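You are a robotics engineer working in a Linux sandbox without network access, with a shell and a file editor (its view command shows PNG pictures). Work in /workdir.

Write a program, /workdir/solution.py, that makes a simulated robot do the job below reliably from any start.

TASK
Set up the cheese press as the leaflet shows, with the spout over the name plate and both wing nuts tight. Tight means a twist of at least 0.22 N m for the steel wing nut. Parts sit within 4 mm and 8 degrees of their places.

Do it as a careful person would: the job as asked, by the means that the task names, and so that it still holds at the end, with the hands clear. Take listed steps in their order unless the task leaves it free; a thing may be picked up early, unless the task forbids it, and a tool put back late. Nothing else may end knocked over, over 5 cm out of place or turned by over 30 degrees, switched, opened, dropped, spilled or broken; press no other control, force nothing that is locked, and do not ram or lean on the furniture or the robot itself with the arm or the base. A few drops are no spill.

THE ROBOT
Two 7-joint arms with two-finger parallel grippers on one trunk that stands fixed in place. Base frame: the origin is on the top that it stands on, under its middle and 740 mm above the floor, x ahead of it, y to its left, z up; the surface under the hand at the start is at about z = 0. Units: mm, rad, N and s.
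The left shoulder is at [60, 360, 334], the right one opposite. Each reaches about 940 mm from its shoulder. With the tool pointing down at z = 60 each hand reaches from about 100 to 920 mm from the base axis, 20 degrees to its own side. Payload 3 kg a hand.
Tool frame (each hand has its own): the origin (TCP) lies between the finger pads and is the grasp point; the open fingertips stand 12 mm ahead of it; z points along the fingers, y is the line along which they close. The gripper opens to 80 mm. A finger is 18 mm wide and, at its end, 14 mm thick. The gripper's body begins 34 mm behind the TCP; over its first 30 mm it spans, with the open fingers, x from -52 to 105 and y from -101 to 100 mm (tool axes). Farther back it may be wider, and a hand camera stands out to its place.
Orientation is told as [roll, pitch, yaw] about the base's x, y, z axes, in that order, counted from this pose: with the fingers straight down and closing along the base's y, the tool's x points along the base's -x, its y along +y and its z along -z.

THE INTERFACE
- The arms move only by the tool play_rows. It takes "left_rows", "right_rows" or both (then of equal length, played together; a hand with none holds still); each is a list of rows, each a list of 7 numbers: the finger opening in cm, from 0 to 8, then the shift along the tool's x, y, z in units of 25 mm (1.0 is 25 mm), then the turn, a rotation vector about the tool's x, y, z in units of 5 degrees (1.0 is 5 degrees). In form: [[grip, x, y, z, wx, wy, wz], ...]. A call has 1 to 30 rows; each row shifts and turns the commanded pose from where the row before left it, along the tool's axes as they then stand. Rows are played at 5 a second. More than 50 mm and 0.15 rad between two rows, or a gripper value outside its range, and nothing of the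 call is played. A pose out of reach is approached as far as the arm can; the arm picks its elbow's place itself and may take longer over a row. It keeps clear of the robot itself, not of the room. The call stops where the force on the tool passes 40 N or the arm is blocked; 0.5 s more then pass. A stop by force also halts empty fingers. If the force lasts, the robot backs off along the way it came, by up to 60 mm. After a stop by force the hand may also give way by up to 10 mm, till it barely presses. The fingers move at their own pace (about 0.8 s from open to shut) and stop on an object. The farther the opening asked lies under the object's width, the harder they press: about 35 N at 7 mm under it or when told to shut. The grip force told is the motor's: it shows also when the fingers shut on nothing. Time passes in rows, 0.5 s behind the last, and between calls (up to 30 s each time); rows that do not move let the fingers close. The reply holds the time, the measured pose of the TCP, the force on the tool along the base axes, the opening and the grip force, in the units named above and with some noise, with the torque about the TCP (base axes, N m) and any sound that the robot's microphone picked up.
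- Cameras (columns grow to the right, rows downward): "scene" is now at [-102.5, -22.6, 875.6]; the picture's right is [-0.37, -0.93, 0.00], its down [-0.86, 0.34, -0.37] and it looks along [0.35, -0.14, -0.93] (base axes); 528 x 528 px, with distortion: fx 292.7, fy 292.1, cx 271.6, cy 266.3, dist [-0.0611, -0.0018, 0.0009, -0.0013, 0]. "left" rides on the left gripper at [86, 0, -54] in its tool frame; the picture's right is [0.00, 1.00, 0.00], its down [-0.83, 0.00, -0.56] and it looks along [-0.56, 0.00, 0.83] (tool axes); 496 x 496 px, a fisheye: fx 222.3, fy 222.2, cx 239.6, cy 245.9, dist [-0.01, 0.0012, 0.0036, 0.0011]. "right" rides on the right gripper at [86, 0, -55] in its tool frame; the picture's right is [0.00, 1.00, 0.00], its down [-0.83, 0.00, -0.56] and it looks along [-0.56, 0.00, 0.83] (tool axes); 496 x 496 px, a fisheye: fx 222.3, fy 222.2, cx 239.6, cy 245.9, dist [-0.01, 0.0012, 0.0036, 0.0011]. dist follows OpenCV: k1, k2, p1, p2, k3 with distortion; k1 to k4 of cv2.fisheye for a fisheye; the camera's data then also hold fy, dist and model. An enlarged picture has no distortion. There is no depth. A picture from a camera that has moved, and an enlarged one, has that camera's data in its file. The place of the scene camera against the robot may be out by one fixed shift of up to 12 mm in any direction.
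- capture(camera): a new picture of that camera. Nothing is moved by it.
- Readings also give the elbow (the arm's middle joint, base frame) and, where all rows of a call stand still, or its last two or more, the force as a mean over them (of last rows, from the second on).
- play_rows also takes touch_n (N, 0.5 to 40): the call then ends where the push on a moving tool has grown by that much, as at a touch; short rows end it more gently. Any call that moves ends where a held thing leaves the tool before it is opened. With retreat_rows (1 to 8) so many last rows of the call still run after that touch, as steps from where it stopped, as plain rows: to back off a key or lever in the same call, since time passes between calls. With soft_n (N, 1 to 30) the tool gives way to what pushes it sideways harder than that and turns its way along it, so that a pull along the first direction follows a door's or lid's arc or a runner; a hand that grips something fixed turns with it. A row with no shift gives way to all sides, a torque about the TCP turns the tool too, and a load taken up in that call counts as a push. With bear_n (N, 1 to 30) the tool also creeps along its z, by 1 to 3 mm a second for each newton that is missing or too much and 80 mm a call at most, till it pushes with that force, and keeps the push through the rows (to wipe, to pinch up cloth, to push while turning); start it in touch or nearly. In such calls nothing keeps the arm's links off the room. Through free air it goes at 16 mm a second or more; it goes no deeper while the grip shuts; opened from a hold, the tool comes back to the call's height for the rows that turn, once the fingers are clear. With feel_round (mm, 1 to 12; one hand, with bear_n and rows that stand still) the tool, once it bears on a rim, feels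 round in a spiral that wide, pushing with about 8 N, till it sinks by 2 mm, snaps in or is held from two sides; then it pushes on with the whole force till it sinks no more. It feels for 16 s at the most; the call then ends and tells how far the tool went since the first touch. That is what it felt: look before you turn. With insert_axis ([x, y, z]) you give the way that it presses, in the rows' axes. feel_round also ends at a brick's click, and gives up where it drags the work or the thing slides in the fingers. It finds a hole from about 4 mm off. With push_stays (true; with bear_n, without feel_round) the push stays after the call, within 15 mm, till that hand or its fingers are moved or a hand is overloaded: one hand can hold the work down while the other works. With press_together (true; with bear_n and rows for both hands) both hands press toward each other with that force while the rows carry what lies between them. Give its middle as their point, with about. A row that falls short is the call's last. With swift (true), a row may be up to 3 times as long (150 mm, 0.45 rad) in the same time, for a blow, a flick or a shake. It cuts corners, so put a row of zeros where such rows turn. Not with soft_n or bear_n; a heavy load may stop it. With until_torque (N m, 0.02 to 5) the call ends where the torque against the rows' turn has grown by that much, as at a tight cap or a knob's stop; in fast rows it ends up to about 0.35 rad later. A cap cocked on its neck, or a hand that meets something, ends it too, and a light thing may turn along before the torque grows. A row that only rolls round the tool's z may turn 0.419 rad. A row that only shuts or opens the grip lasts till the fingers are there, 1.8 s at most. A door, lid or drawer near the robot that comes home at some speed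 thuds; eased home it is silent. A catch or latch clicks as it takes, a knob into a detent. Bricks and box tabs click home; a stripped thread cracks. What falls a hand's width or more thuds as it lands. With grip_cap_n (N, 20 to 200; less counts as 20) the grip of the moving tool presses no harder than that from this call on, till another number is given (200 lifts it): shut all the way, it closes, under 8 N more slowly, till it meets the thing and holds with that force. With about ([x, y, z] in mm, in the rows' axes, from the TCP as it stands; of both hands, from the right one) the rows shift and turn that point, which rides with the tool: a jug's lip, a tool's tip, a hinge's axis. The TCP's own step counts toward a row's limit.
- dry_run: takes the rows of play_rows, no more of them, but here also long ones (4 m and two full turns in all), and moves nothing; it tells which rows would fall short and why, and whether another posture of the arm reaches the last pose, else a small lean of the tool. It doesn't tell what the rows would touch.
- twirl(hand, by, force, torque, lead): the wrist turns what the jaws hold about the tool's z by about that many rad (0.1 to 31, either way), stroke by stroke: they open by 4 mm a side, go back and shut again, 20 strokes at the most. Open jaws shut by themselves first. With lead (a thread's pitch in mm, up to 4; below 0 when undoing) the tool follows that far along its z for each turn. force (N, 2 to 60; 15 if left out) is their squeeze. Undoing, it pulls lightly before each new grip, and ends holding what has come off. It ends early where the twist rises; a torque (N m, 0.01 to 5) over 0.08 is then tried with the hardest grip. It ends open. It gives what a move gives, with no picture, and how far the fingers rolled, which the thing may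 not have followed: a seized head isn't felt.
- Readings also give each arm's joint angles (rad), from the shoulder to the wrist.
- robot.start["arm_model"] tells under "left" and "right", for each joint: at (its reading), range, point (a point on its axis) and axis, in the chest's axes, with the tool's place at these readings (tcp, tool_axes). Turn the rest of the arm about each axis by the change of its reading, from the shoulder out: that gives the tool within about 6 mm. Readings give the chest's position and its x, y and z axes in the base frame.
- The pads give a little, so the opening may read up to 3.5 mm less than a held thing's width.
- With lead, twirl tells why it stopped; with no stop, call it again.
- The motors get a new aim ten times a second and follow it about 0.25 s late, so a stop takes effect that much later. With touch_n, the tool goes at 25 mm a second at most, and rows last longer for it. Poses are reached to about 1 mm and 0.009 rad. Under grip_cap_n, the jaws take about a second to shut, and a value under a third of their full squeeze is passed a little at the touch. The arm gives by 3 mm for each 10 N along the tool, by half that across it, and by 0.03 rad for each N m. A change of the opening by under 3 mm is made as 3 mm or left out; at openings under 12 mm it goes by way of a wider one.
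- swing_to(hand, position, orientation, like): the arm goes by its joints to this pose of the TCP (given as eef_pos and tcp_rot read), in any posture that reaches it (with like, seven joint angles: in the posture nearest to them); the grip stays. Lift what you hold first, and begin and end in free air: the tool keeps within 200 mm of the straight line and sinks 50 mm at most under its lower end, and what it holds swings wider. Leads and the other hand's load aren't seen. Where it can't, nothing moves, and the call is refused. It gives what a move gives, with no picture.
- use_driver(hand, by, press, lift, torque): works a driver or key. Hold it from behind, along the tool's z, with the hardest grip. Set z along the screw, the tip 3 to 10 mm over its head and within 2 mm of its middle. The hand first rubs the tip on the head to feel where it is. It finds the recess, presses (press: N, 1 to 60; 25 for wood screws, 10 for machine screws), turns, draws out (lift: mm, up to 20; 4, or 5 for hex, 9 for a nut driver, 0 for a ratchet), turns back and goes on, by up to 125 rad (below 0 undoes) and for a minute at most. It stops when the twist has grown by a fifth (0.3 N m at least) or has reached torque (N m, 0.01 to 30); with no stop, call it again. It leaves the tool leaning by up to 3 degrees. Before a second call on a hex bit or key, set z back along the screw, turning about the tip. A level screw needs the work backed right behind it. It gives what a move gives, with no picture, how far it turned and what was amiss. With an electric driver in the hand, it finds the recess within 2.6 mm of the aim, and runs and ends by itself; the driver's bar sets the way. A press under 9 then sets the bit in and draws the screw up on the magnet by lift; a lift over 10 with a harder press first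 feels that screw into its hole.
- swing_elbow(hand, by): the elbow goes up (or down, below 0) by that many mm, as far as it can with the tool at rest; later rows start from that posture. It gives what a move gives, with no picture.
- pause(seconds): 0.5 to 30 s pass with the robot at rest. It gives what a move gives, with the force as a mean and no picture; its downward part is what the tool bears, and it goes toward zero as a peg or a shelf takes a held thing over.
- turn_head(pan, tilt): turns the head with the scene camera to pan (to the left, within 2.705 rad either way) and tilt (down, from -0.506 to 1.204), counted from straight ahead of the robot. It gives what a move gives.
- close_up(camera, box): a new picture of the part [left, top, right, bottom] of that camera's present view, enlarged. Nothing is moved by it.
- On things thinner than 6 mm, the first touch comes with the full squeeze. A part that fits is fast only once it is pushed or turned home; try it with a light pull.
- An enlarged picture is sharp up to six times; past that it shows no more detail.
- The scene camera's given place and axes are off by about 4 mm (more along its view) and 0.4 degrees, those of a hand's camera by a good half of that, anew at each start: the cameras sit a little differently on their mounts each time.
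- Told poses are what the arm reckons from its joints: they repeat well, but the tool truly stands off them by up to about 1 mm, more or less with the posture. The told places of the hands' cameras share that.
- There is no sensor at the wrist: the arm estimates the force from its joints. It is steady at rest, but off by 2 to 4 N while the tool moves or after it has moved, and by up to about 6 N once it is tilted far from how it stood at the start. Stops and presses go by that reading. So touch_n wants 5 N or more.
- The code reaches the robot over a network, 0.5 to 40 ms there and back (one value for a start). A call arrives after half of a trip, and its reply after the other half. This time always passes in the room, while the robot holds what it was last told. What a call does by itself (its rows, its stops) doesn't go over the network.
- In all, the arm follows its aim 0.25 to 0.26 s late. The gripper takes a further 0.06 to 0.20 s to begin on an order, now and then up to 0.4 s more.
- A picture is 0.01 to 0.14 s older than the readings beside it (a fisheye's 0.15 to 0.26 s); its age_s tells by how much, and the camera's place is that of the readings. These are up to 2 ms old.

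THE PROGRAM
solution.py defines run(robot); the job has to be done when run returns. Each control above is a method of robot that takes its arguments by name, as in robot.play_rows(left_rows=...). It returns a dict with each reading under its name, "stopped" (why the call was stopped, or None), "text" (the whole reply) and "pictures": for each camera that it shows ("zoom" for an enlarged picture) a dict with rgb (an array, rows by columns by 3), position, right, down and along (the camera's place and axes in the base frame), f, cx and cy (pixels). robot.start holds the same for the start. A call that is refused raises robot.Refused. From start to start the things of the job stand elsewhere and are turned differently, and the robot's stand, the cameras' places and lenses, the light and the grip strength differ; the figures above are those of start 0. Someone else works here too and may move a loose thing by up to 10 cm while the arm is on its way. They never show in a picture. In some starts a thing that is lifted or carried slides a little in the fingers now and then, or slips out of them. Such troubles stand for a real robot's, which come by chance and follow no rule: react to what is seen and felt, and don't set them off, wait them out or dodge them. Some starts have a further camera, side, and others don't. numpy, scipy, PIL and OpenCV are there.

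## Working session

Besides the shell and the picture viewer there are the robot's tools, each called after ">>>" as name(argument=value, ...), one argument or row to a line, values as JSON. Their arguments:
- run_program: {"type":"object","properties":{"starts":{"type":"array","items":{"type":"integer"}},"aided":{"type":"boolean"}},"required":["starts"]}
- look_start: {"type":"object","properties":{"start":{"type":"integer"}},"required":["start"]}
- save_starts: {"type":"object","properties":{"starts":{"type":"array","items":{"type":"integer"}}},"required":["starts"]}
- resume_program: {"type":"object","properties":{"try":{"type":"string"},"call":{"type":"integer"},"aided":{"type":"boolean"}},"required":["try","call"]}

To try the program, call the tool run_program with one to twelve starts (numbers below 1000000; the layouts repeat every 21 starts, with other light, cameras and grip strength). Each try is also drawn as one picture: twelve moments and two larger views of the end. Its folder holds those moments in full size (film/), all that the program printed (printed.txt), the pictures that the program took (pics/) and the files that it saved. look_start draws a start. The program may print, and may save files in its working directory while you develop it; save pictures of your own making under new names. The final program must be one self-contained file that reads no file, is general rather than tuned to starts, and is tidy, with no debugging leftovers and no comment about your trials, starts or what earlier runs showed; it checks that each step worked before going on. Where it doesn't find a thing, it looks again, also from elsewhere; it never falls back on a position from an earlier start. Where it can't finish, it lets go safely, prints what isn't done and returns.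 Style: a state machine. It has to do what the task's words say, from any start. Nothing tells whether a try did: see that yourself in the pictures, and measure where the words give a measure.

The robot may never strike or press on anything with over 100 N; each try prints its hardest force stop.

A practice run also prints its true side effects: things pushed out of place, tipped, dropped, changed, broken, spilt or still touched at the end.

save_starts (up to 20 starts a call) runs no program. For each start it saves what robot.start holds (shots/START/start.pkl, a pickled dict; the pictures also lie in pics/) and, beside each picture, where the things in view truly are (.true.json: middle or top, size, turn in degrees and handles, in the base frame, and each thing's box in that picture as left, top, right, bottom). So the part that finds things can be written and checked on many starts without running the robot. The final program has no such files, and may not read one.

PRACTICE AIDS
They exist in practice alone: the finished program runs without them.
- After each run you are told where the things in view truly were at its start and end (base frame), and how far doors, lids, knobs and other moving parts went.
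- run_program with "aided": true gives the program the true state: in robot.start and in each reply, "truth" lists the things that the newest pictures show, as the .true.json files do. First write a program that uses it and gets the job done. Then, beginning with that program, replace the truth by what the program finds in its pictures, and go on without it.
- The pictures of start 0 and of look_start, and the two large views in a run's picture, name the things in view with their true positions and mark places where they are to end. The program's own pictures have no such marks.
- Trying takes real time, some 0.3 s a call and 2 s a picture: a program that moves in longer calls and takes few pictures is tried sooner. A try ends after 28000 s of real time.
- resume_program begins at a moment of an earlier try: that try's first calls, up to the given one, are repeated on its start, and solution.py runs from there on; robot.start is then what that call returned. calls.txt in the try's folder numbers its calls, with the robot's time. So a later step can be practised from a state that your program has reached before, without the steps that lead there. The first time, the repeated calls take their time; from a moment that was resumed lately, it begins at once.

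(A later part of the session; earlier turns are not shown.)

```bash
cd /workdir; cat src/d_plan.py src/g_kind.py
```

```text
# ---------------------------------------------------------------------------------------------
# Planning: postures and ways that keep clear of the room
# ---------------------------------------------------------------------------------------------
PARK = np.array([0.0, -0.28, 0.0, 1.57, 0.0, 2.2, 0.0])
# Postures of the idle arm: parked, or raised with its shoulder turned out of the way.
IDLE = [PARK, *(np.array([yaw, -0.3, 0.0, 1.0, 0.0, 1.6, 0.0]) for yaw in (1.1, -1.1))]
LEAST_CLEARANCE = 3.0
# The mast with its foot, bracket and head, and the feet of the arms with the room that the robot keeps round them.
ROBOT_SOLIDS = [prism(0, 0, 0, 96, 56), prism(-22, 0, 64, 118, 14, (86, 18)), prism(-90, 0, 784, 1000, 106),
                *(prism(-0.22 * (z - 90), 0, z, z + 60, 27) for z in range(100, 400, 60)),
                prism(-130, 0, 400, 800, 31, (50, 0)),
                *(solid for y in (-360, 360) for solid in (
                    prism(-8, y, 0, 26, 14, (77, 83)), prism(-20, y, 0, 138, 34, (55, 50)),
                    prism(60, y, 0, 180, 97), prism(60, y, 48, 150, 101)))]


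@dataclass
class Reach:
    """A posture from which one of the asked ways can be played as straight rows."""
    hand: Hand
    index: int
    entry: np.ndarray
    idle: np.ndarray
    cost: float

    def cost_from(self, q):
        return self.cost + joint_distance(self.entry, q)


def joint_distance(a, b):
    """The cost of going from one posture to another; rolling the forearm over costs most."""
    change = np.abs(a - b)
    return 0.08 * change.sum(-1) + 1.5 * np.maximum(0, change[..., 4] - 1.5)


class Planner:
    """The leeway is how far a way may cut into the room that the robot is thought to keep round itself."""

    def __init__(self, hands):
        self.hands = hands
        self.solids = {}
        self.shunned = []
        self.leeway = 0.0
        self.random = np.random.default_rng(0)

    def other(self, hand):
        return next(h for h in self.hands if h is not hand)

    def clearance(self, hand, q, load, touches=(), other=PARK):
        """The least room round the arm in each posture. Fingers and load may meet the things in touches."""
        fingers = np.vstack([FINGER_BALLS + (0, load.gap / 2, 0, 0)] * 2)
        fingers[len(FINGER_BALLS):, 1] *= -1
        carried = np.vstack([HAND_BALLS, fingers, load.balls])
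        centres = hand.chain.balls(q, carried)
        radii = np.r_[LINK_BALLS[:, 4], carried[:, 3]]
        links, body = len(LINK_BALLS), len(LINK_BALLS) + len(HAND_BALLS)
        joint = LINK_BALLS[:, 0]
        margin = np.r_[np.where(joint < 5, 12.0, 5.0), np.zeros(len(carried))]

        firm = [solid for name, solids in self.solids.items() if name not in touches for solid in solids]
        room = prism_distance(centres, firm)
        room[:, :body] = np.minimum(room[:, :body], prism_distance(
            centres[:, :body], [solid for name in touches for solid in self.solids.get(name, ())]))
        above = slice(0, body if "table" in touches else None)
        room[:, above] = np.minimum(room[:, above], centres[:, above, 2])

        wrist, trunk, forearm = links - 8, int((joint < 2).sum()), int((joint < 5).sum())
        room[:, trunk:] = np.minimum(room[:, trunk:], prism_distance(centres[:, trunk:], ROBOT_SOLIDS) + self.leeway)
        least = (room - radii - margin).min(1)

        def apart(own, others, their_radii):
            a, b = centres[:, own].astype(np.float32), others.astype(np.float32)
            square = (a * a).sum(2)[:, :, None] + (b * b).sum(2)[:, None] - 2 * a @ b.transpose(0, 2, 1)
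            return (np.sqrt(np.maximum(square, 0)) - their_radii.astype(np.float32)).min(2) - radii[own]

        mate = self.other(hand).chain.balls(other[None], WHOLE_HAND)
        return np.min([least, (apart(slice(None), mate, np.r_[LINK_BALLS[:, 4], WHOLE_HAND[:, 3]]) - margin).min(1) - 16,
                       apart(slice(wrist, None), centres[:, :trunk], radii[:trunk]).min(1) - 13,
                       apart(slice(links, None), centres[:, trunk:forearm], radii[trunk:forearm]).min(1) + 5], 0)

    def reaches(self, hand, ways, load, touches=(), costs=None, idle=PARK):
        """Ranks postures for the ways. Each way lists poses from its innermost one out to its entry."""
        if not ways:
            return []
        chain = hand.chain
        p = np.array([[pose.p for pose in way] for way in ways])
        rot = np.array([[pose.R for pose in way] for way in ways])
        q, index = chain.guesses(p[:, 0], rot[:, 0])
        q, good = chain.solve(q, p[index, 0], rot[index, 0], 14)
        good &= chain.slack(q) > 0.04
        q, index = q[good], index[good]
        if len(q):
            good = self.clearance(hand, q, load, touches, idle) > LEAST_CLEARANCE
            q, index = q[good], index[good]
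        path = q[:, None]
        for leg in range(1, p.shape[1]):
            if not len(path):
                break
            length = np.linalg.norm(p[:, leg] - p[:, leg - 1], axis=1).max() / 30
            angle = np.linalg.norm(turn_between(rot[0, leg - 1], rot[0, leg])) / 0.2
            more, good = chain.follow(path[:, -1], p[index, leg], rot[index, leg], int(max(length, angle)) + 1)
            good &= chain.slack(more).min(1) > 0.04
            path, index = np.concatenate([path, more[:, 1:]], 1)[good], index[good]
        if not len(path):
            return []
        room = self.clearance(hand, path.reshape(-1, 7), load, touches, idle).reshape(len(path), -1).min(1)
        key, entry = path[:, 0], path[:, -1]
        cost = (np.maximum(0, 28 - room) ** 2 / 120 + 25 * np.maximum(0, 0.35 - chain.slack(path).min(1)) ** 2
                + 0.35 * key[:, 2] ** 2 + 0.2 * key[:, 4] ** 2)
        for pose in (pose for own, pose in self.shunned if own is hand):
            away = (((p - pose.p) / 90) ** 2).sum(2) + 12 * ((rot - pose.R) ** 2).sum((2, 3))
            cost += 12 * np.exp(-away.min(1))[index]
        if costs is not None:
            cost += np.asarray(costs)[index]
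        return [Reach(hand, index[k], entry[k], idle, cost[k]) for k in np.argsort(cost) if room[k] > LEAST_CLEARANCE]

    def route(self, hand, start, goal, load, other=PARK):
        """Postures that lead from the start to the goal by straight moves of the joints, or None."""
        chain, ends = hand.chain, np.array([start, goal])
        end_p, end_rot = chain.tool(ends)
        end_room = self.clearance(hand, ends, load, other=other) - 2
        if end_room[1] < -5:
            return None
        steepest = np.cos(min(np.pi, np.arccos(np.clip(-end_rot[:, 2, 2].max(), -1, 1)) + load.tilt))

        def free(q, room):
            p, rot = chain.tool(q)
            need = (end_room + room ** 2 / 2700 * np.linalg.norm(p[:, None] - end_p, axis=2)).min(1)
            clear = self.clearance(hand, q, load, other=other) >= np.minimum(need, room)
            return clear & (-rot[:, 2, 2] >= steepest) & (p[:, 2] > end_p[:, 2].min() - 25)

        def free_legs(starts, stops, room):
            starts, stops = np.broadcast_arrays(np.atleast_2d(starts), np.atleast_2d(stops))
            good = np.ones(len(starts), bool)
            for step in (0.3, 0.03):
                legs = [np.linspace(a, b, int(np.abs(b - a).max() / step) + 2) for a, b in zip(starts[good], stops[good])]
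                if legs:
                    firsts = np.cumsum([0] + [len(leg) for leg in legs[:-1]])
                    good[good] = np.logical_and.reduceat(free(np.vstack(legs), room), firsts)
            return good

        def length(a, b):
            return np.linalg.norm((a - b) * (1, 1, 1, 1, 0.5, 0.5, 0.2), axis=-1)

        rises = np.tile([60.0, 140, 220, 300, 380], 2)[:, None] * UP
        lifted = chain.follow(ends.repeat(5, 0), end_p.repeat(5, 0) + rises, end_rot.repeat(5, 0), 6)[0][:, -1]
        for room, count, spread in ((20, 12, 0.15), (18, 70, 0.3), (10, 140, 0.5), (5, 240, 0.7)):
            if free_legs(*ends, room)[0]:
                return list(ends)
            first, last = lifted[self.random.integers(0, 5, count)], lifted[self.random.integers(5, 10, count)]
            vias = first + (last - first) * self.random.random((count, 1)) + self.random.normal(0, spread, (count, 7))
            if len(load.balls):
                p, rot = chain.tool(vias)
                vias = chain.solve(vias, p, np.array([tool_down(heading(-r[:, 0])) for r in rot]), 3)[0]
            vias = np.vstack([lifted, np.clip(vias, chain.low + 0.1, chain.high - 0.1)])
            vias = vias[free(vias, room)]
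            if not len(vias):
                continue
            near, far = free_legs(ends[0], vias, room), free_legs(vias, goal, room)
            pairs = np.array([(a, b) for a in np.flatnonzero(near) for b in np.flatnonzero(far)], int).reshape(-1, 2)
            a, b = vias[pairs[:, 0]], vias[pairs[:, 1]]
            order = np.argsort(length(ends[0], a) + length(a, b) + length(b, goal) + 0.5 * (pairs[:, 0] != pairs[:, 1]))
            for batch in np.array_split(order[:160], 8):
                for k in batch[free_legs(a[batch], b[batch], room)]:
                    return [ends[0], a[k], b[k], goal]
        return None

    def leg(self, hand, goal, halvings=3):
        """Swings along a checked leg, in halves where it bows or is refused; tells whether the arm kept to it."""
        p = hand.chain.tool(np.linspace(hand.q, goal, 13))[0]
        bow = np.linalg.norm(p - np.linspace(p[0], p[-1], 13), axis=1).max()
        if not halvings or (bow < 130 and min(p[0, 2], p[-1, 2]) - p[:, 2].min() < 30):
            try:
                hand.swing(goal)
                return np.abs(hand.q - goal).max() < 0.35
            except Refusal:
                if not halvings:
                    hand.move(hand.chain.pose(goal))
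                    return np.abs(hand.q - goal).max() < 0.35
        return self.leg(hand, (hand.q + goal) / 2, halvings - 1) and self.leg(hand, goal, halvings - 1)

    def travel(self, hand, goal):
        """Takes the arm to the posture, planning anew where it strays."""
        for _ in range(3):
            way = self.route(hand, hand.q, goal, hand.load, self.other(hand).q)
            if way is None:
                break
            if all(self.leg(hand, b) for a, b in zip(way, way[1:]) if np.abs(a - b).max() > 0.01):
                return
            if np.abs(hand.q - goal).max() < 0.7 and hand.pose.apart(hand.chain.pose(goal))[0] < 5:
                return
        raise Refusal(f"no free way for the {hand.side} arm")

    def enter(self, reaches, near=None):
        """Takes an arm to the entry of the best reach that it can get to, with the other arm out of the way."""
        for reach in sorted(reaches, key=lambda r: r.cost_from(r.hand.q if near is None else near))[:5]:
            try:
                self.send_off(self.other(reach.hand), reach.idle)
                self.travel(reach.hand, reach.entry)
                return reach
            except Refusal:
                continue
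        raise Refusal("no arm can get there")

    def allows(self, hand, goal, touches):
        """Whether straight rows from where the arm stands get to the goal, and keep clear."""
        path, there = hand.chain.follow(hand.q[None], goal.p[None], goal.R[None], 5)
        return (there[0] and hand.chain.slack(path).min() > 0.02
                and self.clearance(hand, path[0], hand.load, touches, self.other(hand).q).min() > LEAST_CLEARANCE)

    def headroom(self, hand):
        """How far the hand should go straight up to get clear of all round it."""
        rises = np.arange(0, 281, 20.0)
        goals = hand.pose.p + rises[:, None] * UP
        path = hand.chain.follow(hand.q[None], goals[-1:], hand.pose.R[None], len(rises) - 1)[0][0]
        room = self.clearance(hand, path, hand.load, other=self.other(hand).q)
        bulk = self.clearance(hand, path, hand.load, list(self.solids.keys() - {"room"}), self.other(hand).q)
        there = (np.linalg.norm(hand.chain.tool(path)[0] - goals, axis=1) < 2) & (bulk > min(bulk[0] - 2, 3))
        there = np.logical_and.accumulate(there)
        return rises[(np.minimum(room, 25) + 0.2 * np.minimum(rises, 80) - 0.01 * rises - 1e3 * ~there).argmax()]

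    def park(self, hand, posture=PARK):
        if np.abs(hand.q - posture).max() > 0.1:
            self.travel(hand, posture)

    def send_off(self, hand, posture=PARK):
        """Parks the arm; the other one gives way first if it has to."""
        try:
            self.park(hand, posture)
        except Refusal:
            self.park(self.other(hand))
            self.park(hand, posture)


# ---------------------------------------------------------------------------------------------
# The things of the job
# ---------------------------------------------------------------------------------------------
# Colours as tones against the table's, with their spread.
WOOD = ((0.58, -0.15, -0.09), (0.25, 0.06, 0.10))
METAL = ((0.40, -0.30, -0.46), (0.45, 0.08, 0.10))
WHITE = ((0.75, -0.29, -0.40), (0.45, 0.09, 0.16))
GREEN = ((0.00, -0.80, -0.36), (0.80, 0.25, 0.25))
REDWOOD = ((-0.14, 0.07, 0.00), (0.14, 0.04, 0.08))
BARE = ((0.00, 0.00, 0.00), (0.30, 0.07, 0.11))
ANY_BARE = ((-0.05, 0.00, 0.00), (0.25, 0.06, 0.08))

ON_SIDE = Pose(NONE, turn((1, 0, 0), np.pi / 2))
HALF_TURN = flat(0, 0, 0, np.pi)


@dataclass
class Rest:
    """A way to lie on the table. The period is the turn after which it looks the same; 0 if it always does."""
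    pose: Pose
    period: float


@dataclass(eq=False)
class Grasp:
    """The tool's pose in the thing's frame, and how much less liked it is than the best."""
    pose: Pose
    cost: float
    seats: bool = True


@dataclass(eq=False)
class Kind:
    """Spins are the poses under which it stays the same; width is the gap of the jaws on it.

    It may be tipped by tilt while it is carried, and counts as seen if a fit matches by least_match.
    """
    name: str
    shape: Shape
    colour: tuple
    rests: list
    spins: list = None
    grasps: list = None
    opening: float = 0.0
    width: tuple = None
    balls: np.ndarray = None
    tilt: float = 1.5
    least_match: float = SEEN

    @property
    def middle(self):
        return (self.shape.corners.min(0) + self.shape.corners.max(0)) / 2

    @property
    def is_round(self):
        return not self.rests[0].period

    @property
    def size(self):
        return float(np.linalg.norm(self.shape.corners - self.middle, axis=1).max())

    def load(self, grip, gap=None):
        """The load of a hand that holds it, with the thing at the pose grip in the tool frame."""
        return Load(gap or self.width[1], np.column_stack([grip.apply(self.balls[:, :3]), self.balls[:, 3]]), self.tilt)


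def resting(shape, rot, period):
    corners = shape.corners @ rot.T
    return Rest(Pose(-at_height((corners.min(0) + corners.max(0)) / 2, corners[:, 2].min()), rot), period)


def twice(shape):
    return shape + shape.at(HALF_TURN)


def yaws(count):
    return [flat(0, 0, 0, 2 * np.pi * k / count) for k in range(count)]


def balls(radius, *centres):
    return np.array([(*centre, radius) for centre in np.vstack(centres)])


def pinches(point, yaw, leans, by_tips=0, cost=0.0):
    """Grasps round the point. A low thing is taken by the tips' lower corner, as it lies (1) or as it stands (-1)."""
    grasps = []
    for lean in leans:
        rot, slant = tool_down(yaw, lean), np.sin(2 * lean)
        on_pad = np.array([4 * slant * by_tips, 0, 5 + 2 * abs(slant)]) if by_tips else NONE
        grasps.append(Grasp(Pose(point - rot @ on_pad, rot), cost + min(abs(lean), 0.8) * (3.0 if lean > 0 else 4.0)))
    return grasps


def rim_pinches(degrees, side):
    """Grasps on the tray's rim. The side tells where the camera is, which has to see the spout to seat the tray."""
    return [grasp for angle in np.radians(degrees)
            for grasp in pinches(yawed(angle) @ (TRAY_R - 1, 0, 22), angle + side * np.pi / 2, LEANS[:5])]


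def spare(grasps, rest=ORIGIN):
    """Grasps, given for the thing in that rest, that only serve to bring it out of a cramped place."""
    return [Grasp(rest.inverse() @ grasp.pose, grasp.cost + 1, False) for grasp in grasps]


def tip_pinches():
    """Grasps on the tips of a wing nut that rests on them; they seat it unless the hand would come from below."""
    point = at_height(ON_WINGS.pose.apply(UP * WING_GRIP), 8)
    grasps = spare([grasp for yaw in (np.pi / 2, -np.pi / 2) for grasp in pinches(point, yaw, LEANS[:7], -1, 2.5)],
                   ON_WINGS.pose)
    return [Grasp(grasp.pose, grasp.cost, grasp.pose.R[2, 2] < 0.25) for grasp in grasps]


def leaflet_shape():
    to_card = Pose(NONE, np.array([[0, 0, 1], [1, 0, 0], [0, 1, 0]], float))
    return slab([(-96.5, 0), (96.5, 0), (66, 265)], -209, 209, 12).at(to_card)


ROD = drum(ROD_R, BOARD_TOP, ROD_TOP, 8, 1).at(flat(ROD_X, 0))
BOARD = box((-BOARD_HALF[0], BOARD_HALF[0]), (-BOARD_HALF[1], BOARD_HALF[1]), (0, BOARD_TOP), 6, 2.2)
WING_OUTLINE = [(7.3, 11.5), (8.3, 3), (15.2, 4.7), (20.8, 12.5), (20.8, 20.4), (15.7, 22.9), (11.4, 20.4)]
PAN = drum(TRAY_R, 0, TRAY_TOP, 5, 0.6, TRAY_R - 3.3, TRAY_FLOOR) + marks(ring(50, 9.5, 6))
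SPOUT = drum(4.7, TRAY_R, SPOUT_END, 2).at(ON_SIDE.shifted(UP * 10.5))
TRAY_SHAPE = PAN + SPOUT
HOOP_SHAPE = drum(HOOP_R, 0, HOOP_TOP, 5, 0, HOOP_R - HOOP_WALL, CURD_TOP)
FOLLOWER_SHAPE = drum(DISC_R, 0, DISC_TOP, 4, 0.5) + drum(KNOB_R, DISC_TOP, KNOB_TOP, 3, 3)
PUSHER_SHAPE = drum(PUSHER_R, 0, PUSHER_TOP, 2.5, 1) + marks(ring(KNOB_R + 1, 0, 2, -1, -1))
BEAM_SHAPE = (box((-BEAM_HALF[0], BEAM_HALF[0]), (-BEAM_HALF[1], BEAM_HALF[1]), (0, BEAM_TOP), 4)
              + twice(marks(ring(BEAM_HOLE_R, BEAM_TOP, 1.5, -1), ring(BEAM_HOLE_R, 0, 1.5, -1, -1)).at(flat(ROD_X, 0))))
SPRING_SHAPE = drum(SPRING_R, 0, SPRING_TOP, 1.5, 0, SPRING_BORE_R, -5) + marks(ring(SPRING_BORE_R, 0, 1.5, -1, -1))
NUT_SHAPE = drum(BOSS_R, 0, BOSS_TOP, 2, 1) + twice(slab(WING_OUTLINE, -1, 1, 2.1).at(ON_SIDE))
ROD_END = drum(ROD_R - 0.1, ROD_TOP - 17, ROD_TOP - 0.15, 1.2, 1)
ROD_END.edges = ROD_END.edges[ROD_END.edges[:, 8] >= 0]
ON_WINGS = resting(NUT_SHAPE, turn((1, 0, 0), 0.5) @ ON_SIDE.R, 2 * np.pi)
LEANS = (0.0, 0.3, -0.3, 0.55, -0.55, 0.8, -0.8, 1.0, -1.0, 1.25, -1.25, 1.57, -1.57)

LEAFLET = Kind("leaflet", leaflet_shape(), WHITE, [Rest(ORIGIN, 2 * np.pi)])
BASE = Kind("base", BOARD + twice(ROD), WOOD, [Rest(ORIGIN, np.pi)])
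TRAY = Kind("drip tray", TRAY_SHAPE, METAL, [Rest(ORIGIN, 2 * np.pi)], [ORIGIN],
            rim_pinches(range(-60, 136, 15), 1) + rim_pinches(range(45, 241, 15), -1)
            + spare(rim_pinches(range(150, 241, 15), 1) + rim_pinches(range(-60, 31, 15), -1)),
            16, (1.5, 7), balls(18, circle(50, 10, 8), [(0, -80, 10)]), 0.35)
HOOP = Kind("curd hoop", HOOP_SHAPE, WHITE, [Rest(ORIGIN, 0), resting(HOOP_SHAPE, ON_SIDE.R, 2 * np.pi)], yaws(24),
            [grasp for yaw in (0, np.pi) for grasp in pinches((0, HOOP_R - 1.5, 70), yaw, LEANS[:9])],
            16, (1.5, 7), balls(19, circle(29, 15, 6), circle(29, 55, 6)), 0.35)
FOLLOWER = Kind("follower", FOLLOWER_SHAPE, WOOD, [Rest(ORIGIN, 0)], yaws(24),
                pinches((0, 0, 30), 0, LEANS[:5]) + spare(pinches((0, 0, 30), 0, LEANS[5:8])), 45, (20, 26), balls(14, circle(30, 10, 6)), 0.9)
PUSHER = Kind("pusher", PUSHER_SHAPE, REDWOOD, [Rest(ORIGIN, 0), resting(PUSHER_SHAPE, ON_SIDE.R, 2 * np.pi)],
              yaws(24), pinches((0, 0, 41), 0, LEANS), 66, (37, 44), balls(25, [(0, 0, 18)]), 0.9)
BEAM = Kind("beam", BEAM_SHAPE, WOOD, [Rest(ORIGIN, np.pi), resting(BEAM_SHAPE, ON_SIDE.R, np.pi)], yaws(2),
            [grasp for x in (0, -45, 45) for grasp in pinches((x, 0, 17), 0, LEANS[:5], cost=abs(x) / 18)]
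            + spare(grasp for x in (-80, -40, 0, 40, 80) for grasp in pinches((x, 0, 17), 0, LEANS[:7], cost=abs(x) / 30)),
            58, (31, 37), balls(19, [(x, 0, 11) for x in range(-96, 97, 24)]), 0.6, SURE)
SPRING = Kind("spring", SPRING_SHAPE, GREEN, [Rest(ORIGIN, 0), resting(SPRING_SHAPE, ON_SIDE.R, np.pi)],
              [spin @ end for spin in yaws(24) for end in (ORIGIN, Pose(UP * SPRING_TOP, TOOL_DOWN))],
              pinches((0, 0, 23), 0, LEANS, 1), 34, (14, 20), balls(11, [(0, 0, 9)]))
NUT = Kind("wing nut", NUT_SHAPE, METAL,
           [resting(NUT_SHAPE, turn((0, 1, 0), roll) @ ON_SIDE.R, 2 * np.pi) for roll in (0, 0.37, -0.37)]
           + [Rest(ORIGIN, np.pi), ON_WINGS], yaws(2),
           pinches((0, 0, WING_GRIP), np.pi / 2, LEANS, 1)
           + spare((grasp for yaw in np.radians([0, -18, 18, 90, 76, 104])
                    for grasp in pinches((0, -WING_GRIP if np.sin(yaw) > 0.5 else -9, 0), yaw, LEANS[:7], -1, 1)), ON_SIDE)
           + tip_pinches(),
           56, (11, 44), balls(10, [(0, 0, 7)]))


@dataclass(eq=False)
class Thing:
    kind: Kind
    pose: Pose
    match: float = 1.0
    on_press: bool = False

    @property
    def shape(self):
        return self.kind.shape.at(self.pose)

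    @property
    def middle(self):
        return self.pose.apply(self.kind.middle)

    @property
    def roll(self):
        """How far a lying wing nut has rolled onto one wing."""
        lying = self.kind is NUT and abs(self.pose.R[2, 1]) > 0.5
        return np.arctan(self.pose.R[2, 0] / self.pose.R[2, 1]) if lying else 0.0

    @property
    def level_pose(self):
        return self.pose @ flat(0, 0, 0, -self.roll)

    @property
    def solids(self):
        return [prism_round(hull, hull[:, 2].min(), hull[:, 2].max(), 2) for hull in self.shape.hulls]
```

```bash
cd /workdir; cat src/h_find.py src/i_room.py
```

```text
# ---------------------------------------------------------------------------------------------
# Finding the things on the table
# ---------------------------------------------------------------------------------------------
TABLE_X, TABLE_LENGTH, WALL_GAP = (-80.0, 775.0), 1395.0, 56.0
CELL = 3
ROBOT_SHAPE = drum(62, 0, 140, 99) + drum(40, 0, 450, 99) + together(
    (box((-95, 85), (-100, 100), (0, 40), 99) + drum(78, 0, 140, 99).at(flat(50, 0))
     + drum(68, 0, 450, 99).at(flat(60, 0))).at(flat(0, y)) for y in (-360, 360))


def likeness(tone, colour):
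    mean, spread = np.array(colour, np.float32)
    return np.exp(-0.5 * (((tone - mean) / spread) ** 2).sum(-1))


def paint(image, pixels, value):
    cv2.fillConvexPoly(image, cv2.convexHull(np.clip(pixels, -9999, 9999).round().astype(np.int32)), value)


def disc(radius):
    return cv2.getStructuringElement(cv2.MORPH_ELLIPSE, (2 * int(radius) + 1,) * 2)


def on_table(points, table, margin):
    """Which points lie on the table, whose left edge is at y = table."""
    x, y = points[..., 0], points[..., 1]
    return (x > TABLE_X[0] + margin) & (x < TABLE_X[1] - margin) & (y > table - TABLE_LENGTH + margin) & (y < table - margin)


class Chart:
    """A plan view with its tones against the table's, and the part of it that is not yet accounted for."""

    def __init__(self, view):
        self.view = view
        tone = cv2.resize(view.tone, None, fx=1 / CELL, fy=1 / CELL, interpolation=cv2.INTER_AREA)
        cells = np.stack(np.meshgrid(np.arange(tone.shape[1]), np.arange(tone.shape[0])), -1)
        self.ground = view.place(cells * CELL + (CELL - 1) / 2, 0)
        x, y = self.ground[..., 0], self.ground[..., 1]
        table = np.median(tone[(x > 130) & (x < 520) & (np.abs(y) < 450)], axis=0)
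        for _ in range(2):
            bare = (likeness(tone - table, BARE) ** 2 + 1e-3)[..., None] * np.ones(3, np.float32)
            table = cv2.GaussianBlur(tone * bare, (0, 0), 45 / CELL) / cv2.GaussianBlur(bare, (0, 0), 45 / CELL)
            table = np.median(table[(x > 130) & (x < 520) & (np.abs(y) < 450)], axis=0) * 0.2 + table * 0.8
        self.plain, self.tone = tone, tone - table
        self.open = np.ones(x.shape, np.uint8)
        self.account_for(view.cover + ROBOT_SHAPE)

    def cells(self, points):
        return (self.view.project(points)[0] - (CELL - 1) / 2) / CELL

    def silhouette(self, shape):
        inside = np.zeros_like(self.open)
        for hull in shape.hulls:
            paint(inside, self.cells(hull), 1)
        return inside

    def account_for(self, shape, margin=0):
        self.open &= 1 - cv2.dilate(self.silhouette(shape), disc(margin / CELL))

    def left_edge(self):
        """The y of the table's edge along the wall."""
        x, y = self.ground[0, :, 0], self.ground[3:-3, 0, 1]
        rows = np.median(self.plain[:, (x > 130) & (x < 700), 1:], axis=1)
        step = np.linalg.norm(rows[6:] - rows[:-6], axis=1) + np.linalg.norm(rows[4:-2] - rows[2:-4], axis=1)
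        return y[(step * (y > 420)).argmax()]

    def clutter(self, table, width):
        """Solids round the unknown things of that width or more, which are then accounted for."""
        strange = (likeness(self.tone, ANY_BARE) < 0.25) & (self.ground[..., 0] > 140) & on_table(self.ground, table, 6)
        strange = cv2.morphologyEx(strange * self.open, cv2.MORPH_OPEN, disc(1))
        strange = cv2.morphologyEx(cv2.morphologyEx(strange, cv2.MORPH_CLOSE, disc(3)), cv2.MORPH_OPEN, disc(2))
        count, labels = cv2.connectedComponents(strange)
        solids = []
        for patch in (labels == label for label in range(1, count)):
            inner = 2 * CELL * cv2.distanceTransform(patch.astype(np.uint8), cv2.DIST_L2, 3).max()
            if inner >= width:
                points = self.ground[patch]
                paint(self.open, self.cells(np.vstack([points + shift for shift in circle(10, 0, 8)])), 0)
                if points[:, 1].mean() * self.view.camera.p[1] > 0:
                    solids.append(prism_round(points, 0, min(175, 3.5 * inner), 12))
        return solids

    def guesses(self, kind, rest, table, keep):
        """Poses at which the kind's colour fills its outline and ends there."""
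        like = likeness(self.tone, kind.colour) * self.open
        hulls = [rest.pose.apply(hull) for hull in kind.shape.hulls[:1 if kind is BASE else None]]
        if kind is LEAFLET:
            hulls = box((-210, 210), (-96.5, -72), (0, 24), 99).hulls
        height = np.vstack(hulls)[:, 2].max() * 0.75
        scale = self.view.camera.p[2] / (self.view.camera.p[2] - height) / CELL
        size = int(np.linalg.norm(np.vstack(hulls)[:, :2], axis=1).max() * scale) + 7
        angles = np.arange(0, max(rest.period, 0.01), np.pi / 18 if size > 40 else np.pi / 9)
        if kind is LEAFLET:
            angles = np.radians(np.arange(-120, -59, 3))
        scores = []
        for yaw in angles:
            inside = np.zeros((2 * size + 1,) * 2, np.uint8)
            for hull in hulls:
                paint(inside, (hull @ yawed(yaw).T)[:, :2] * (scale, -scale) + size, 1)
            around = cv2.dilate(inside, disc(6)) - cv2.dilate(inside, disc(2))
            scores.append(cv2.filter2D(like, -1, inside / inside.sum() - around / around.sum(),
                                       borderType=cv2.BORDER_CONSTANT))
        score, yaw = np.max(scores, 0), angles[np.argmax(scores, 0)]
        places = self.view.camera.p + (self.ground - self.view.camera.p) / (scale * CELL)
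        score *= on_table(places, table, 22)
        found = []
        while len(found) < keep and score.max() > 0.12:
            peak = np.unravel_index(score.argmax(), score.shape)
            found.append((score[peak], flat(*places[peak][:2], 0, yaw[peak])))
            cv2.circle(score, (int(peak[1]), int(peak[0])), min(size - 2, 14), 0, -1)
        return found

    def colour_share(self, thing):
        """How well the open part of the thing's outline is filled with its colour, and how much of it is open."""
        inside = self.silhouette(thing.shape)
        shown = (inside & self.open) > 0
        return likeness(self.tone[shown], thing.kind.colour).sum() / (shown.sum() + 1), shown.sum() / (inside.sum() + 1)


def locate(shape, guesses, views, reach, freedom, cover=NOTHING, pull=0.0):
    """The best fit of the shape near the guesses; each millimetre from the first guess counts against it by the pull."""
    def worth(fit):
        return fit.match * fit.count / (fit.count + 10) - pull * fit.pose.apart(guesses[0])[0]

    starts, pitch = [], 0.0
    for group in [[view] for view in views] + [views] * (len(views) > 1):
        more, step = scan(shape, guesses, group, reach, cover)
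        starts, pitch = starts + more, max(pitch, step)
    fits = [refine(shape, start, views, freedom, 1.5 * pitch, cover=cover) for start in starts]
    return max(fits, key=worth, default=Fit(guesses[0], 0.0, 0.0))


def turns_of(kind, rest, spot):
    """Poses that a rough guess of a resting thing may stand for."""
    if kind is TRAY:
        angles = np.arange(0, 2 * np.pi, 0.08)
    elif not rest.period:
        angles = [0.0]
    elif kind in (LEAFLET, BASE, BEAM):
        angles = np.arange(-3, 4) * 0.035
    else:
        angles = np.add.outer(np.arange(0, rest.period, np.pi), np.arange(-2, 3) * 0.17).ravel()
    return [spot @ flat(0, 0, 0, yaw) @ rest.pose for yaw in angles]


def find(kind, charts, table, known, rests):
    """All that looks like the kind in the charts, best first."""
    cover, found = together(thing.shape for thing in known), []
    for rest in rests:
        guesses = sorted(((*guess, chart) for chart in charts for guess in chart.guesses(kind, rest, table, 8)),
                         key=lambda guess: -guess[0])
        for score, spot, chart in guesses[:12]:
            if score < 0.45 * guesses[0][0]:
                break
            freedom = ON_TABLE if rest.period else ROUND_ON_TABLE
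            fit = locate(kind.shape, turns_of(kind, rest, spot), [chart.view], 30 if kind is LEAFLET else 14, freedom, cover)
            thing = Thing(kind, fit.pose)
            share, shown = chart.colour_share(thing)
            thing.match = fit.match * min(1, share / 0.35) * min(1, shown / 0.8) * fit.count / (fit.count + 5)
            found.append(thing)
    return sorted(found, key=lambda thing: -thing.match)


def pick_out(kind, count, charts, table, known, doubted=()):
    """Up to so many things of the kind, which are then accounted for. Other rests are tried if the first is poor."""
    def worth(thing):
        return thing.match * 0.7 ** sum(k is kind and np.linalg.norm(p - thing.middle) < 15 for k, p in doubted)

    found = []
    for rests in (kind.rests[:1], kind.rests[1:]):
        found = sorted(found + find(kind, charts, table, known, rests), key=worth, reverse=True)
        best = []
        for thing in found:
            if worth(thing) > 0.35 and all(np.linalg.norm(thing.middle - other.middle) > 17 for other in best):
                best.append(thing)
        if len(best) >= count and worth(best[count - 1]) > 0.7:
            break
    for thing in best[:count]:
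        for chart in charts:
            chart.account_for(thing.shape, 6)
    return best[:count]


# ---------------------------------------------------------------------------------------------
# The hand cameras
# ---------------------------------------------------------------------------------------------
CAMERA = np.array([86.0, 0.0, -54.0])
# The borders of one finger's black pad in the tool frame, with the jaws wide open.
PAD_LINES = np.array([[(7.5, 50.1, -3.95), (8.0, 49.75, 8.1)], [(5.8, 48.95, -4.9), (-8.7, 48.95, -4.9)],
                      [(7.45, 43, 10.6), (7.45, 48, 10.6)], [(-9.95, 42, -4.85), (-9.95, 48, -4.85)]])
PADS = marks(*(line(a * (1, side, 1), b * (1, side, 1), NONE, NONE, 0.6) for a, b in PAD_LINES for side in (1, -1)))


class Eye:
    """A hand's camera, with the shift that corrects its told place."""

    def __init__(self, hand):
        self.hand, self.shift = hand, NONE

    def view(self, picture):
        return View.of(picture, self.hand.pose.R @ self.shift, gripper_shape(self.hand.gap).at(self.hand.pose))

    def wide(self):
        self.hand.link.call("pause", seconds=0.5)
        return self.view(self.hand.link.call("capture", camera=self.hand.side)["pictures"][self.hand.side])

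    def zoom(self, wide, points):
        pixels, last = wide.project(points)[0], len(wide.tone) - 1
        half = np.clip(np.ptp(pixels, axis=0).max() / 2, 25, last / 2)
        middle = np.clip((pixels.min(0) + pixels.max(0)) / 2, half, last - half)
        region = [int(value) for value in (*(middle - half), *(middle + half))]
        return self.view(self.hand.link.call("close_up", camera=self.hand.side, box=region)["pictures"]["zoom"])

    def views(self, wide, shape, margin):
        """An enlarged view of the shape if it shows small; else the wide one, and enlarged ones of its small pieces."""
        def small(hulls, size):
            grown = [np.vstack([hull + shift for shift in circle(margin, 0, 4)]) for hull in hulls]
            shown = [(points, *wide.project(points)) for points in grown]
            return [self.zoom(wide, points) for points, pixels, inside in shown
                    if inside.all() and np.ptp(pixels, axis=0).max() < size]

        return small([shape.corners], 200) or [wide, *small(shape.hulls, 80)]

    def plan_view(self):
        wide = self.wide()
        x, y = wide.camera.p[:2].round()
        outward = 1 if self.hand.side == "left" else -1
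        tiles = [self.zoom(wide, circle(325, 0, 8, x + dx, y + outward * dy)[1::2])
                 for dx in (-170, 230) for dy in (-480, -90, 300)]
        return plan_view([wide, *tiles], (-100, 900), (y - 660, y + 660))

    def calibrate(self):
        """Finds the camera's true place from where it sees the open fingers."""
        self.hand.jaws(80)
        self.shift = NONE
        view = self.zoom(self.wide(), self.hand.pose.apply([(0, -58, 0), (0, 58, 0)]))
        view.cover, tool = NOTHING, self.hand.pose
        guesses = [tool @ flat(0.83 * up - 0.56 * far, y, 0.56 * up + 0.83 * far)
                   for far in (-10, -5, 0, 5, 10) for y in (-6, -3, 0, 3, 6) for up in (-6, -3, 0, 3, 6)]
        fit = max((refine(PADS, guess, [view], np.array([4, 4, 4, 0, 0, 0.0]), 2.0, tool.R) for guess in guesses),
                  key=lambda fit: fit.match)
        if fit.match < 0.7:
            raise Trouble(f"the {self.hand.side} camera does not show the fingers")
        self.shift = -tool.inverse().apply(fit.pose.p)


# ---------------------------------------------------------------------------------------------
# What is known of the room
# ---------------------------------------------------------------------------------------------
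BACK_WALL = prism(1275, 0, 0, 2000, 0, (500, 2000))
WALL_SHELF = prism(1160, 0, 520, 2000, 0, (500, 2000))
UNSURVEYED = prism(400, 0, 0, 270, 0, (250, 2000))


class Room:
    def __init__(self):
        self.table = None
        self.leaflet = None
        self.base = None
        self.clutter = []
        self.loose = []
        self.placed = []
        self.doubted = []

    @property
    def press(self):
        return [self.base, *self.placed]

    @property
    def things(self):
        return [thing for thing in (self.leaflet, *self.press, *self.loose) if thing]

    def cover(self, *left_out):
        return together(thing.shape for thing in self.things if thing not in left_out)

    def solids(self):
        """The solids that the arms keep clear of, by the thing that they belong to."""
        solids = {thing: thing.solids for thing in (*self.loose, *self.placed)}
        rest = UNSURVEYED if self.table is None else prism(0, self.table + WALL_GAP + 1000, 0, 2000, 0, (2000, 1000))
        solids["room"] = [BACK_WALL, WALL_SHELF, rest, *self.clutter]
        if self.base:
            solids["board"], solids["rods"] = self.base.solids[:1], self.base.solids[1:]
            solids["pegs"] = [prism(*peg[:2], 0, PEG_TOP, 4) for peg in self.base.pose.apply(PEGS)]
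        if self.leaflet:
            pose = self.leaflet.pose
            solids["leaflet"] = [prism(*pose.p[:2], 0, 268, 4, (214, 96.5), pose.yaw, 0.58)]
        return solids

    def move_press(self, change):
        for thing in self.press:
            thing.pose = change @ thing.pose

    def fit_press(self, views, reach, cover=NOTHING):
        """Fits the base with all that is on it; it counts as moved only if it is seen well."""
        pose = self.base.pose
        whole = together(thing.shape for thing in self.press).at(pose.inverse())
        fit = locate(whole, [pose], views, reach, ON_TABLE, cover + self.cover(*self.press), PULL)
        if fit.match > SEEN and fit.count > 40:
            self.move_press(fit.pose @ pose.inverse())
            return True
        return False

    def greyness(self, view, side):
        """By how much the middle of a long side of the base is less yellow than its ends; nan if it is hidden."""
        def yellowness(xs):
            points = self.base.pose.apply([(x, side * (BOARD_HALF[1] + 2), z) for x in xs for z in (11, 16, 21)])
            pixels, shown = view.project(points)
            shown &= ~(view.cover + self.cover(self.base)).hides(view.camera.p, points)
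            return np.median(sample(view.tone, pixels[None, shown])[0, :, 2]) if shown.mean() > 0.3 else np.nan

        return yellowness([*range(-112, -66, 4), *range(68, 113, 4)]) - yellowness(range(-44, 45, 4))

    def refit(self, thing, views, reach):
        """Fits a thing to close views near where it was seen, in its other rests too; tells whether it is there."""
        kind, cover = thing.kind, self.cover(thing, *([self.base] if thing.on_press else []))
        spot = flat(*thing.middle[:2])

        def fit_near(guesses):
            freedom = ROUND_ON_TABLE if kind.is_round and abs(guesses[0].R[2, 2]) > 0.99 else ON_TABLE
            rough = locate(kind.shape, guesses if freedom[5] else guesses[:1], views, reach, freedom, cover)
            return refine(kind.shape, rough.pose, views, freedom, 2, cover=cover)

        fit = fit_near([spot @ flat(0, 0, 0, yaw * reach / kind.size) @ spot.inverse() @ thing.pose for yaw in (0, -0.6, 0.6)])
        rests = [spot.inverse() @ thing.pose] if thing.on_press else [rest.pose for rest in kind.rests]
        for rest in rests if fit.match < SURE else ():
            other = fit_near([spot @ spin @ rest for spin in yaws(int(kind.size))])
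            fit = other if other.match > fit.match + 0.05 else fit
        doubts = sum(k is kind and np.linalg.norm(p - thing.middle) < 15 for k, p in self.doubted)
        if fit.match < kind.least_match * 0.9 ** doubts:
            return False
        thing.pose = fit.pose
        if kind is TRAY:
            spout = locate(SPOUT, [fit.pose @ spin for spin in yaws(90)], views, 2, ROUND_ON_TABLE / 10,
                           cover + PAN.at(fit.pose))
            if spout.match > SURE and spout.count > 15:
                thing.pose = flat(*fit.pose.p, heading(SPOUT.at(spout.pose).corners.mean(0) - fit.pose.p) + np.pi / 2)
        return True

    def survey(self, views, wanted):
        """Finds the base, the wanted kinds and what else stands on the table."""
        charts = [Chart(view) for view in views]
        if self.table is None:
            self.table = charts[0].left_edge()
        self.loose, self.clutter, known = [], [], []

        def look_for(kind, count=1):
            found = pick_out(kind, count, charts, self.table, known, self.doubted) if count else []
            known.extend(found)
            return found

        self.leaflet = next(iter(look_for(LEAFLET)), self.leaflet)
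        if self.base is None:
            self.base = next(iter(look_for(BASE)), None)
        elif not self.fit_press(views, 8):
            for base in pick_out(BASE, 1, charts, self.table, known):
                turned = wrap(base.pose.yaw - self.base.pose.yaw, np.pi)
                self.move_press(flat(*base.pose.p, self.base.pose.yaw + turned) @ self.base.pose.inverse())
        if self.base:
            known.extend(thing for thing in self.press if thing not in known)
            for chart in charts:
                chart.account_for(together(thing.shape for thing in self.press), 6)
        for kinds, width in (((TRAY, HOOP, BEAM, FOLLOWER), 62), ((SPRING, NUT, PUSHER), 18)):
            for kind in kinds:
                self.loose += look_for(kind, wanted.count(kind))
            self.clutter += [solid for chart in charts for solid in chart.clutter(self.table, width)]

    def free_spots(self, thing, count):
        """Well spread places on the table with room for the thing, each with its cost."""
        spots = np.array([(x, y, 10.0) for x in range(170, 621, 30) for y in range(-660, 661, 30)])
        solids = [solid for owner, own in self.solids().items() if owner is not thing for solid in own]
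        free = prism_distance(spots, solids + ROBOT_SOLIDS) - thing.kind.size
        cost = (np.linalg.norm(spots[:, :2] - (400, 0.4 * self.base.pose.p[1]), axis=1) / 130
                + np.maximum(0, 70 - free) / 25)
        cost[(free < 15) | ~on_table(spots, self.table, thing.kind.size + 60)] = np.inf
        found = []
        while len(found) < count and np.isfinite(cost.min()):
            best = cost.argmin()
            found.append((spots[best, :2], cost[best]))
            cost[np.linalg.norm(spots - spots[best], axis=1) < 110] = np.inf
        return found
```

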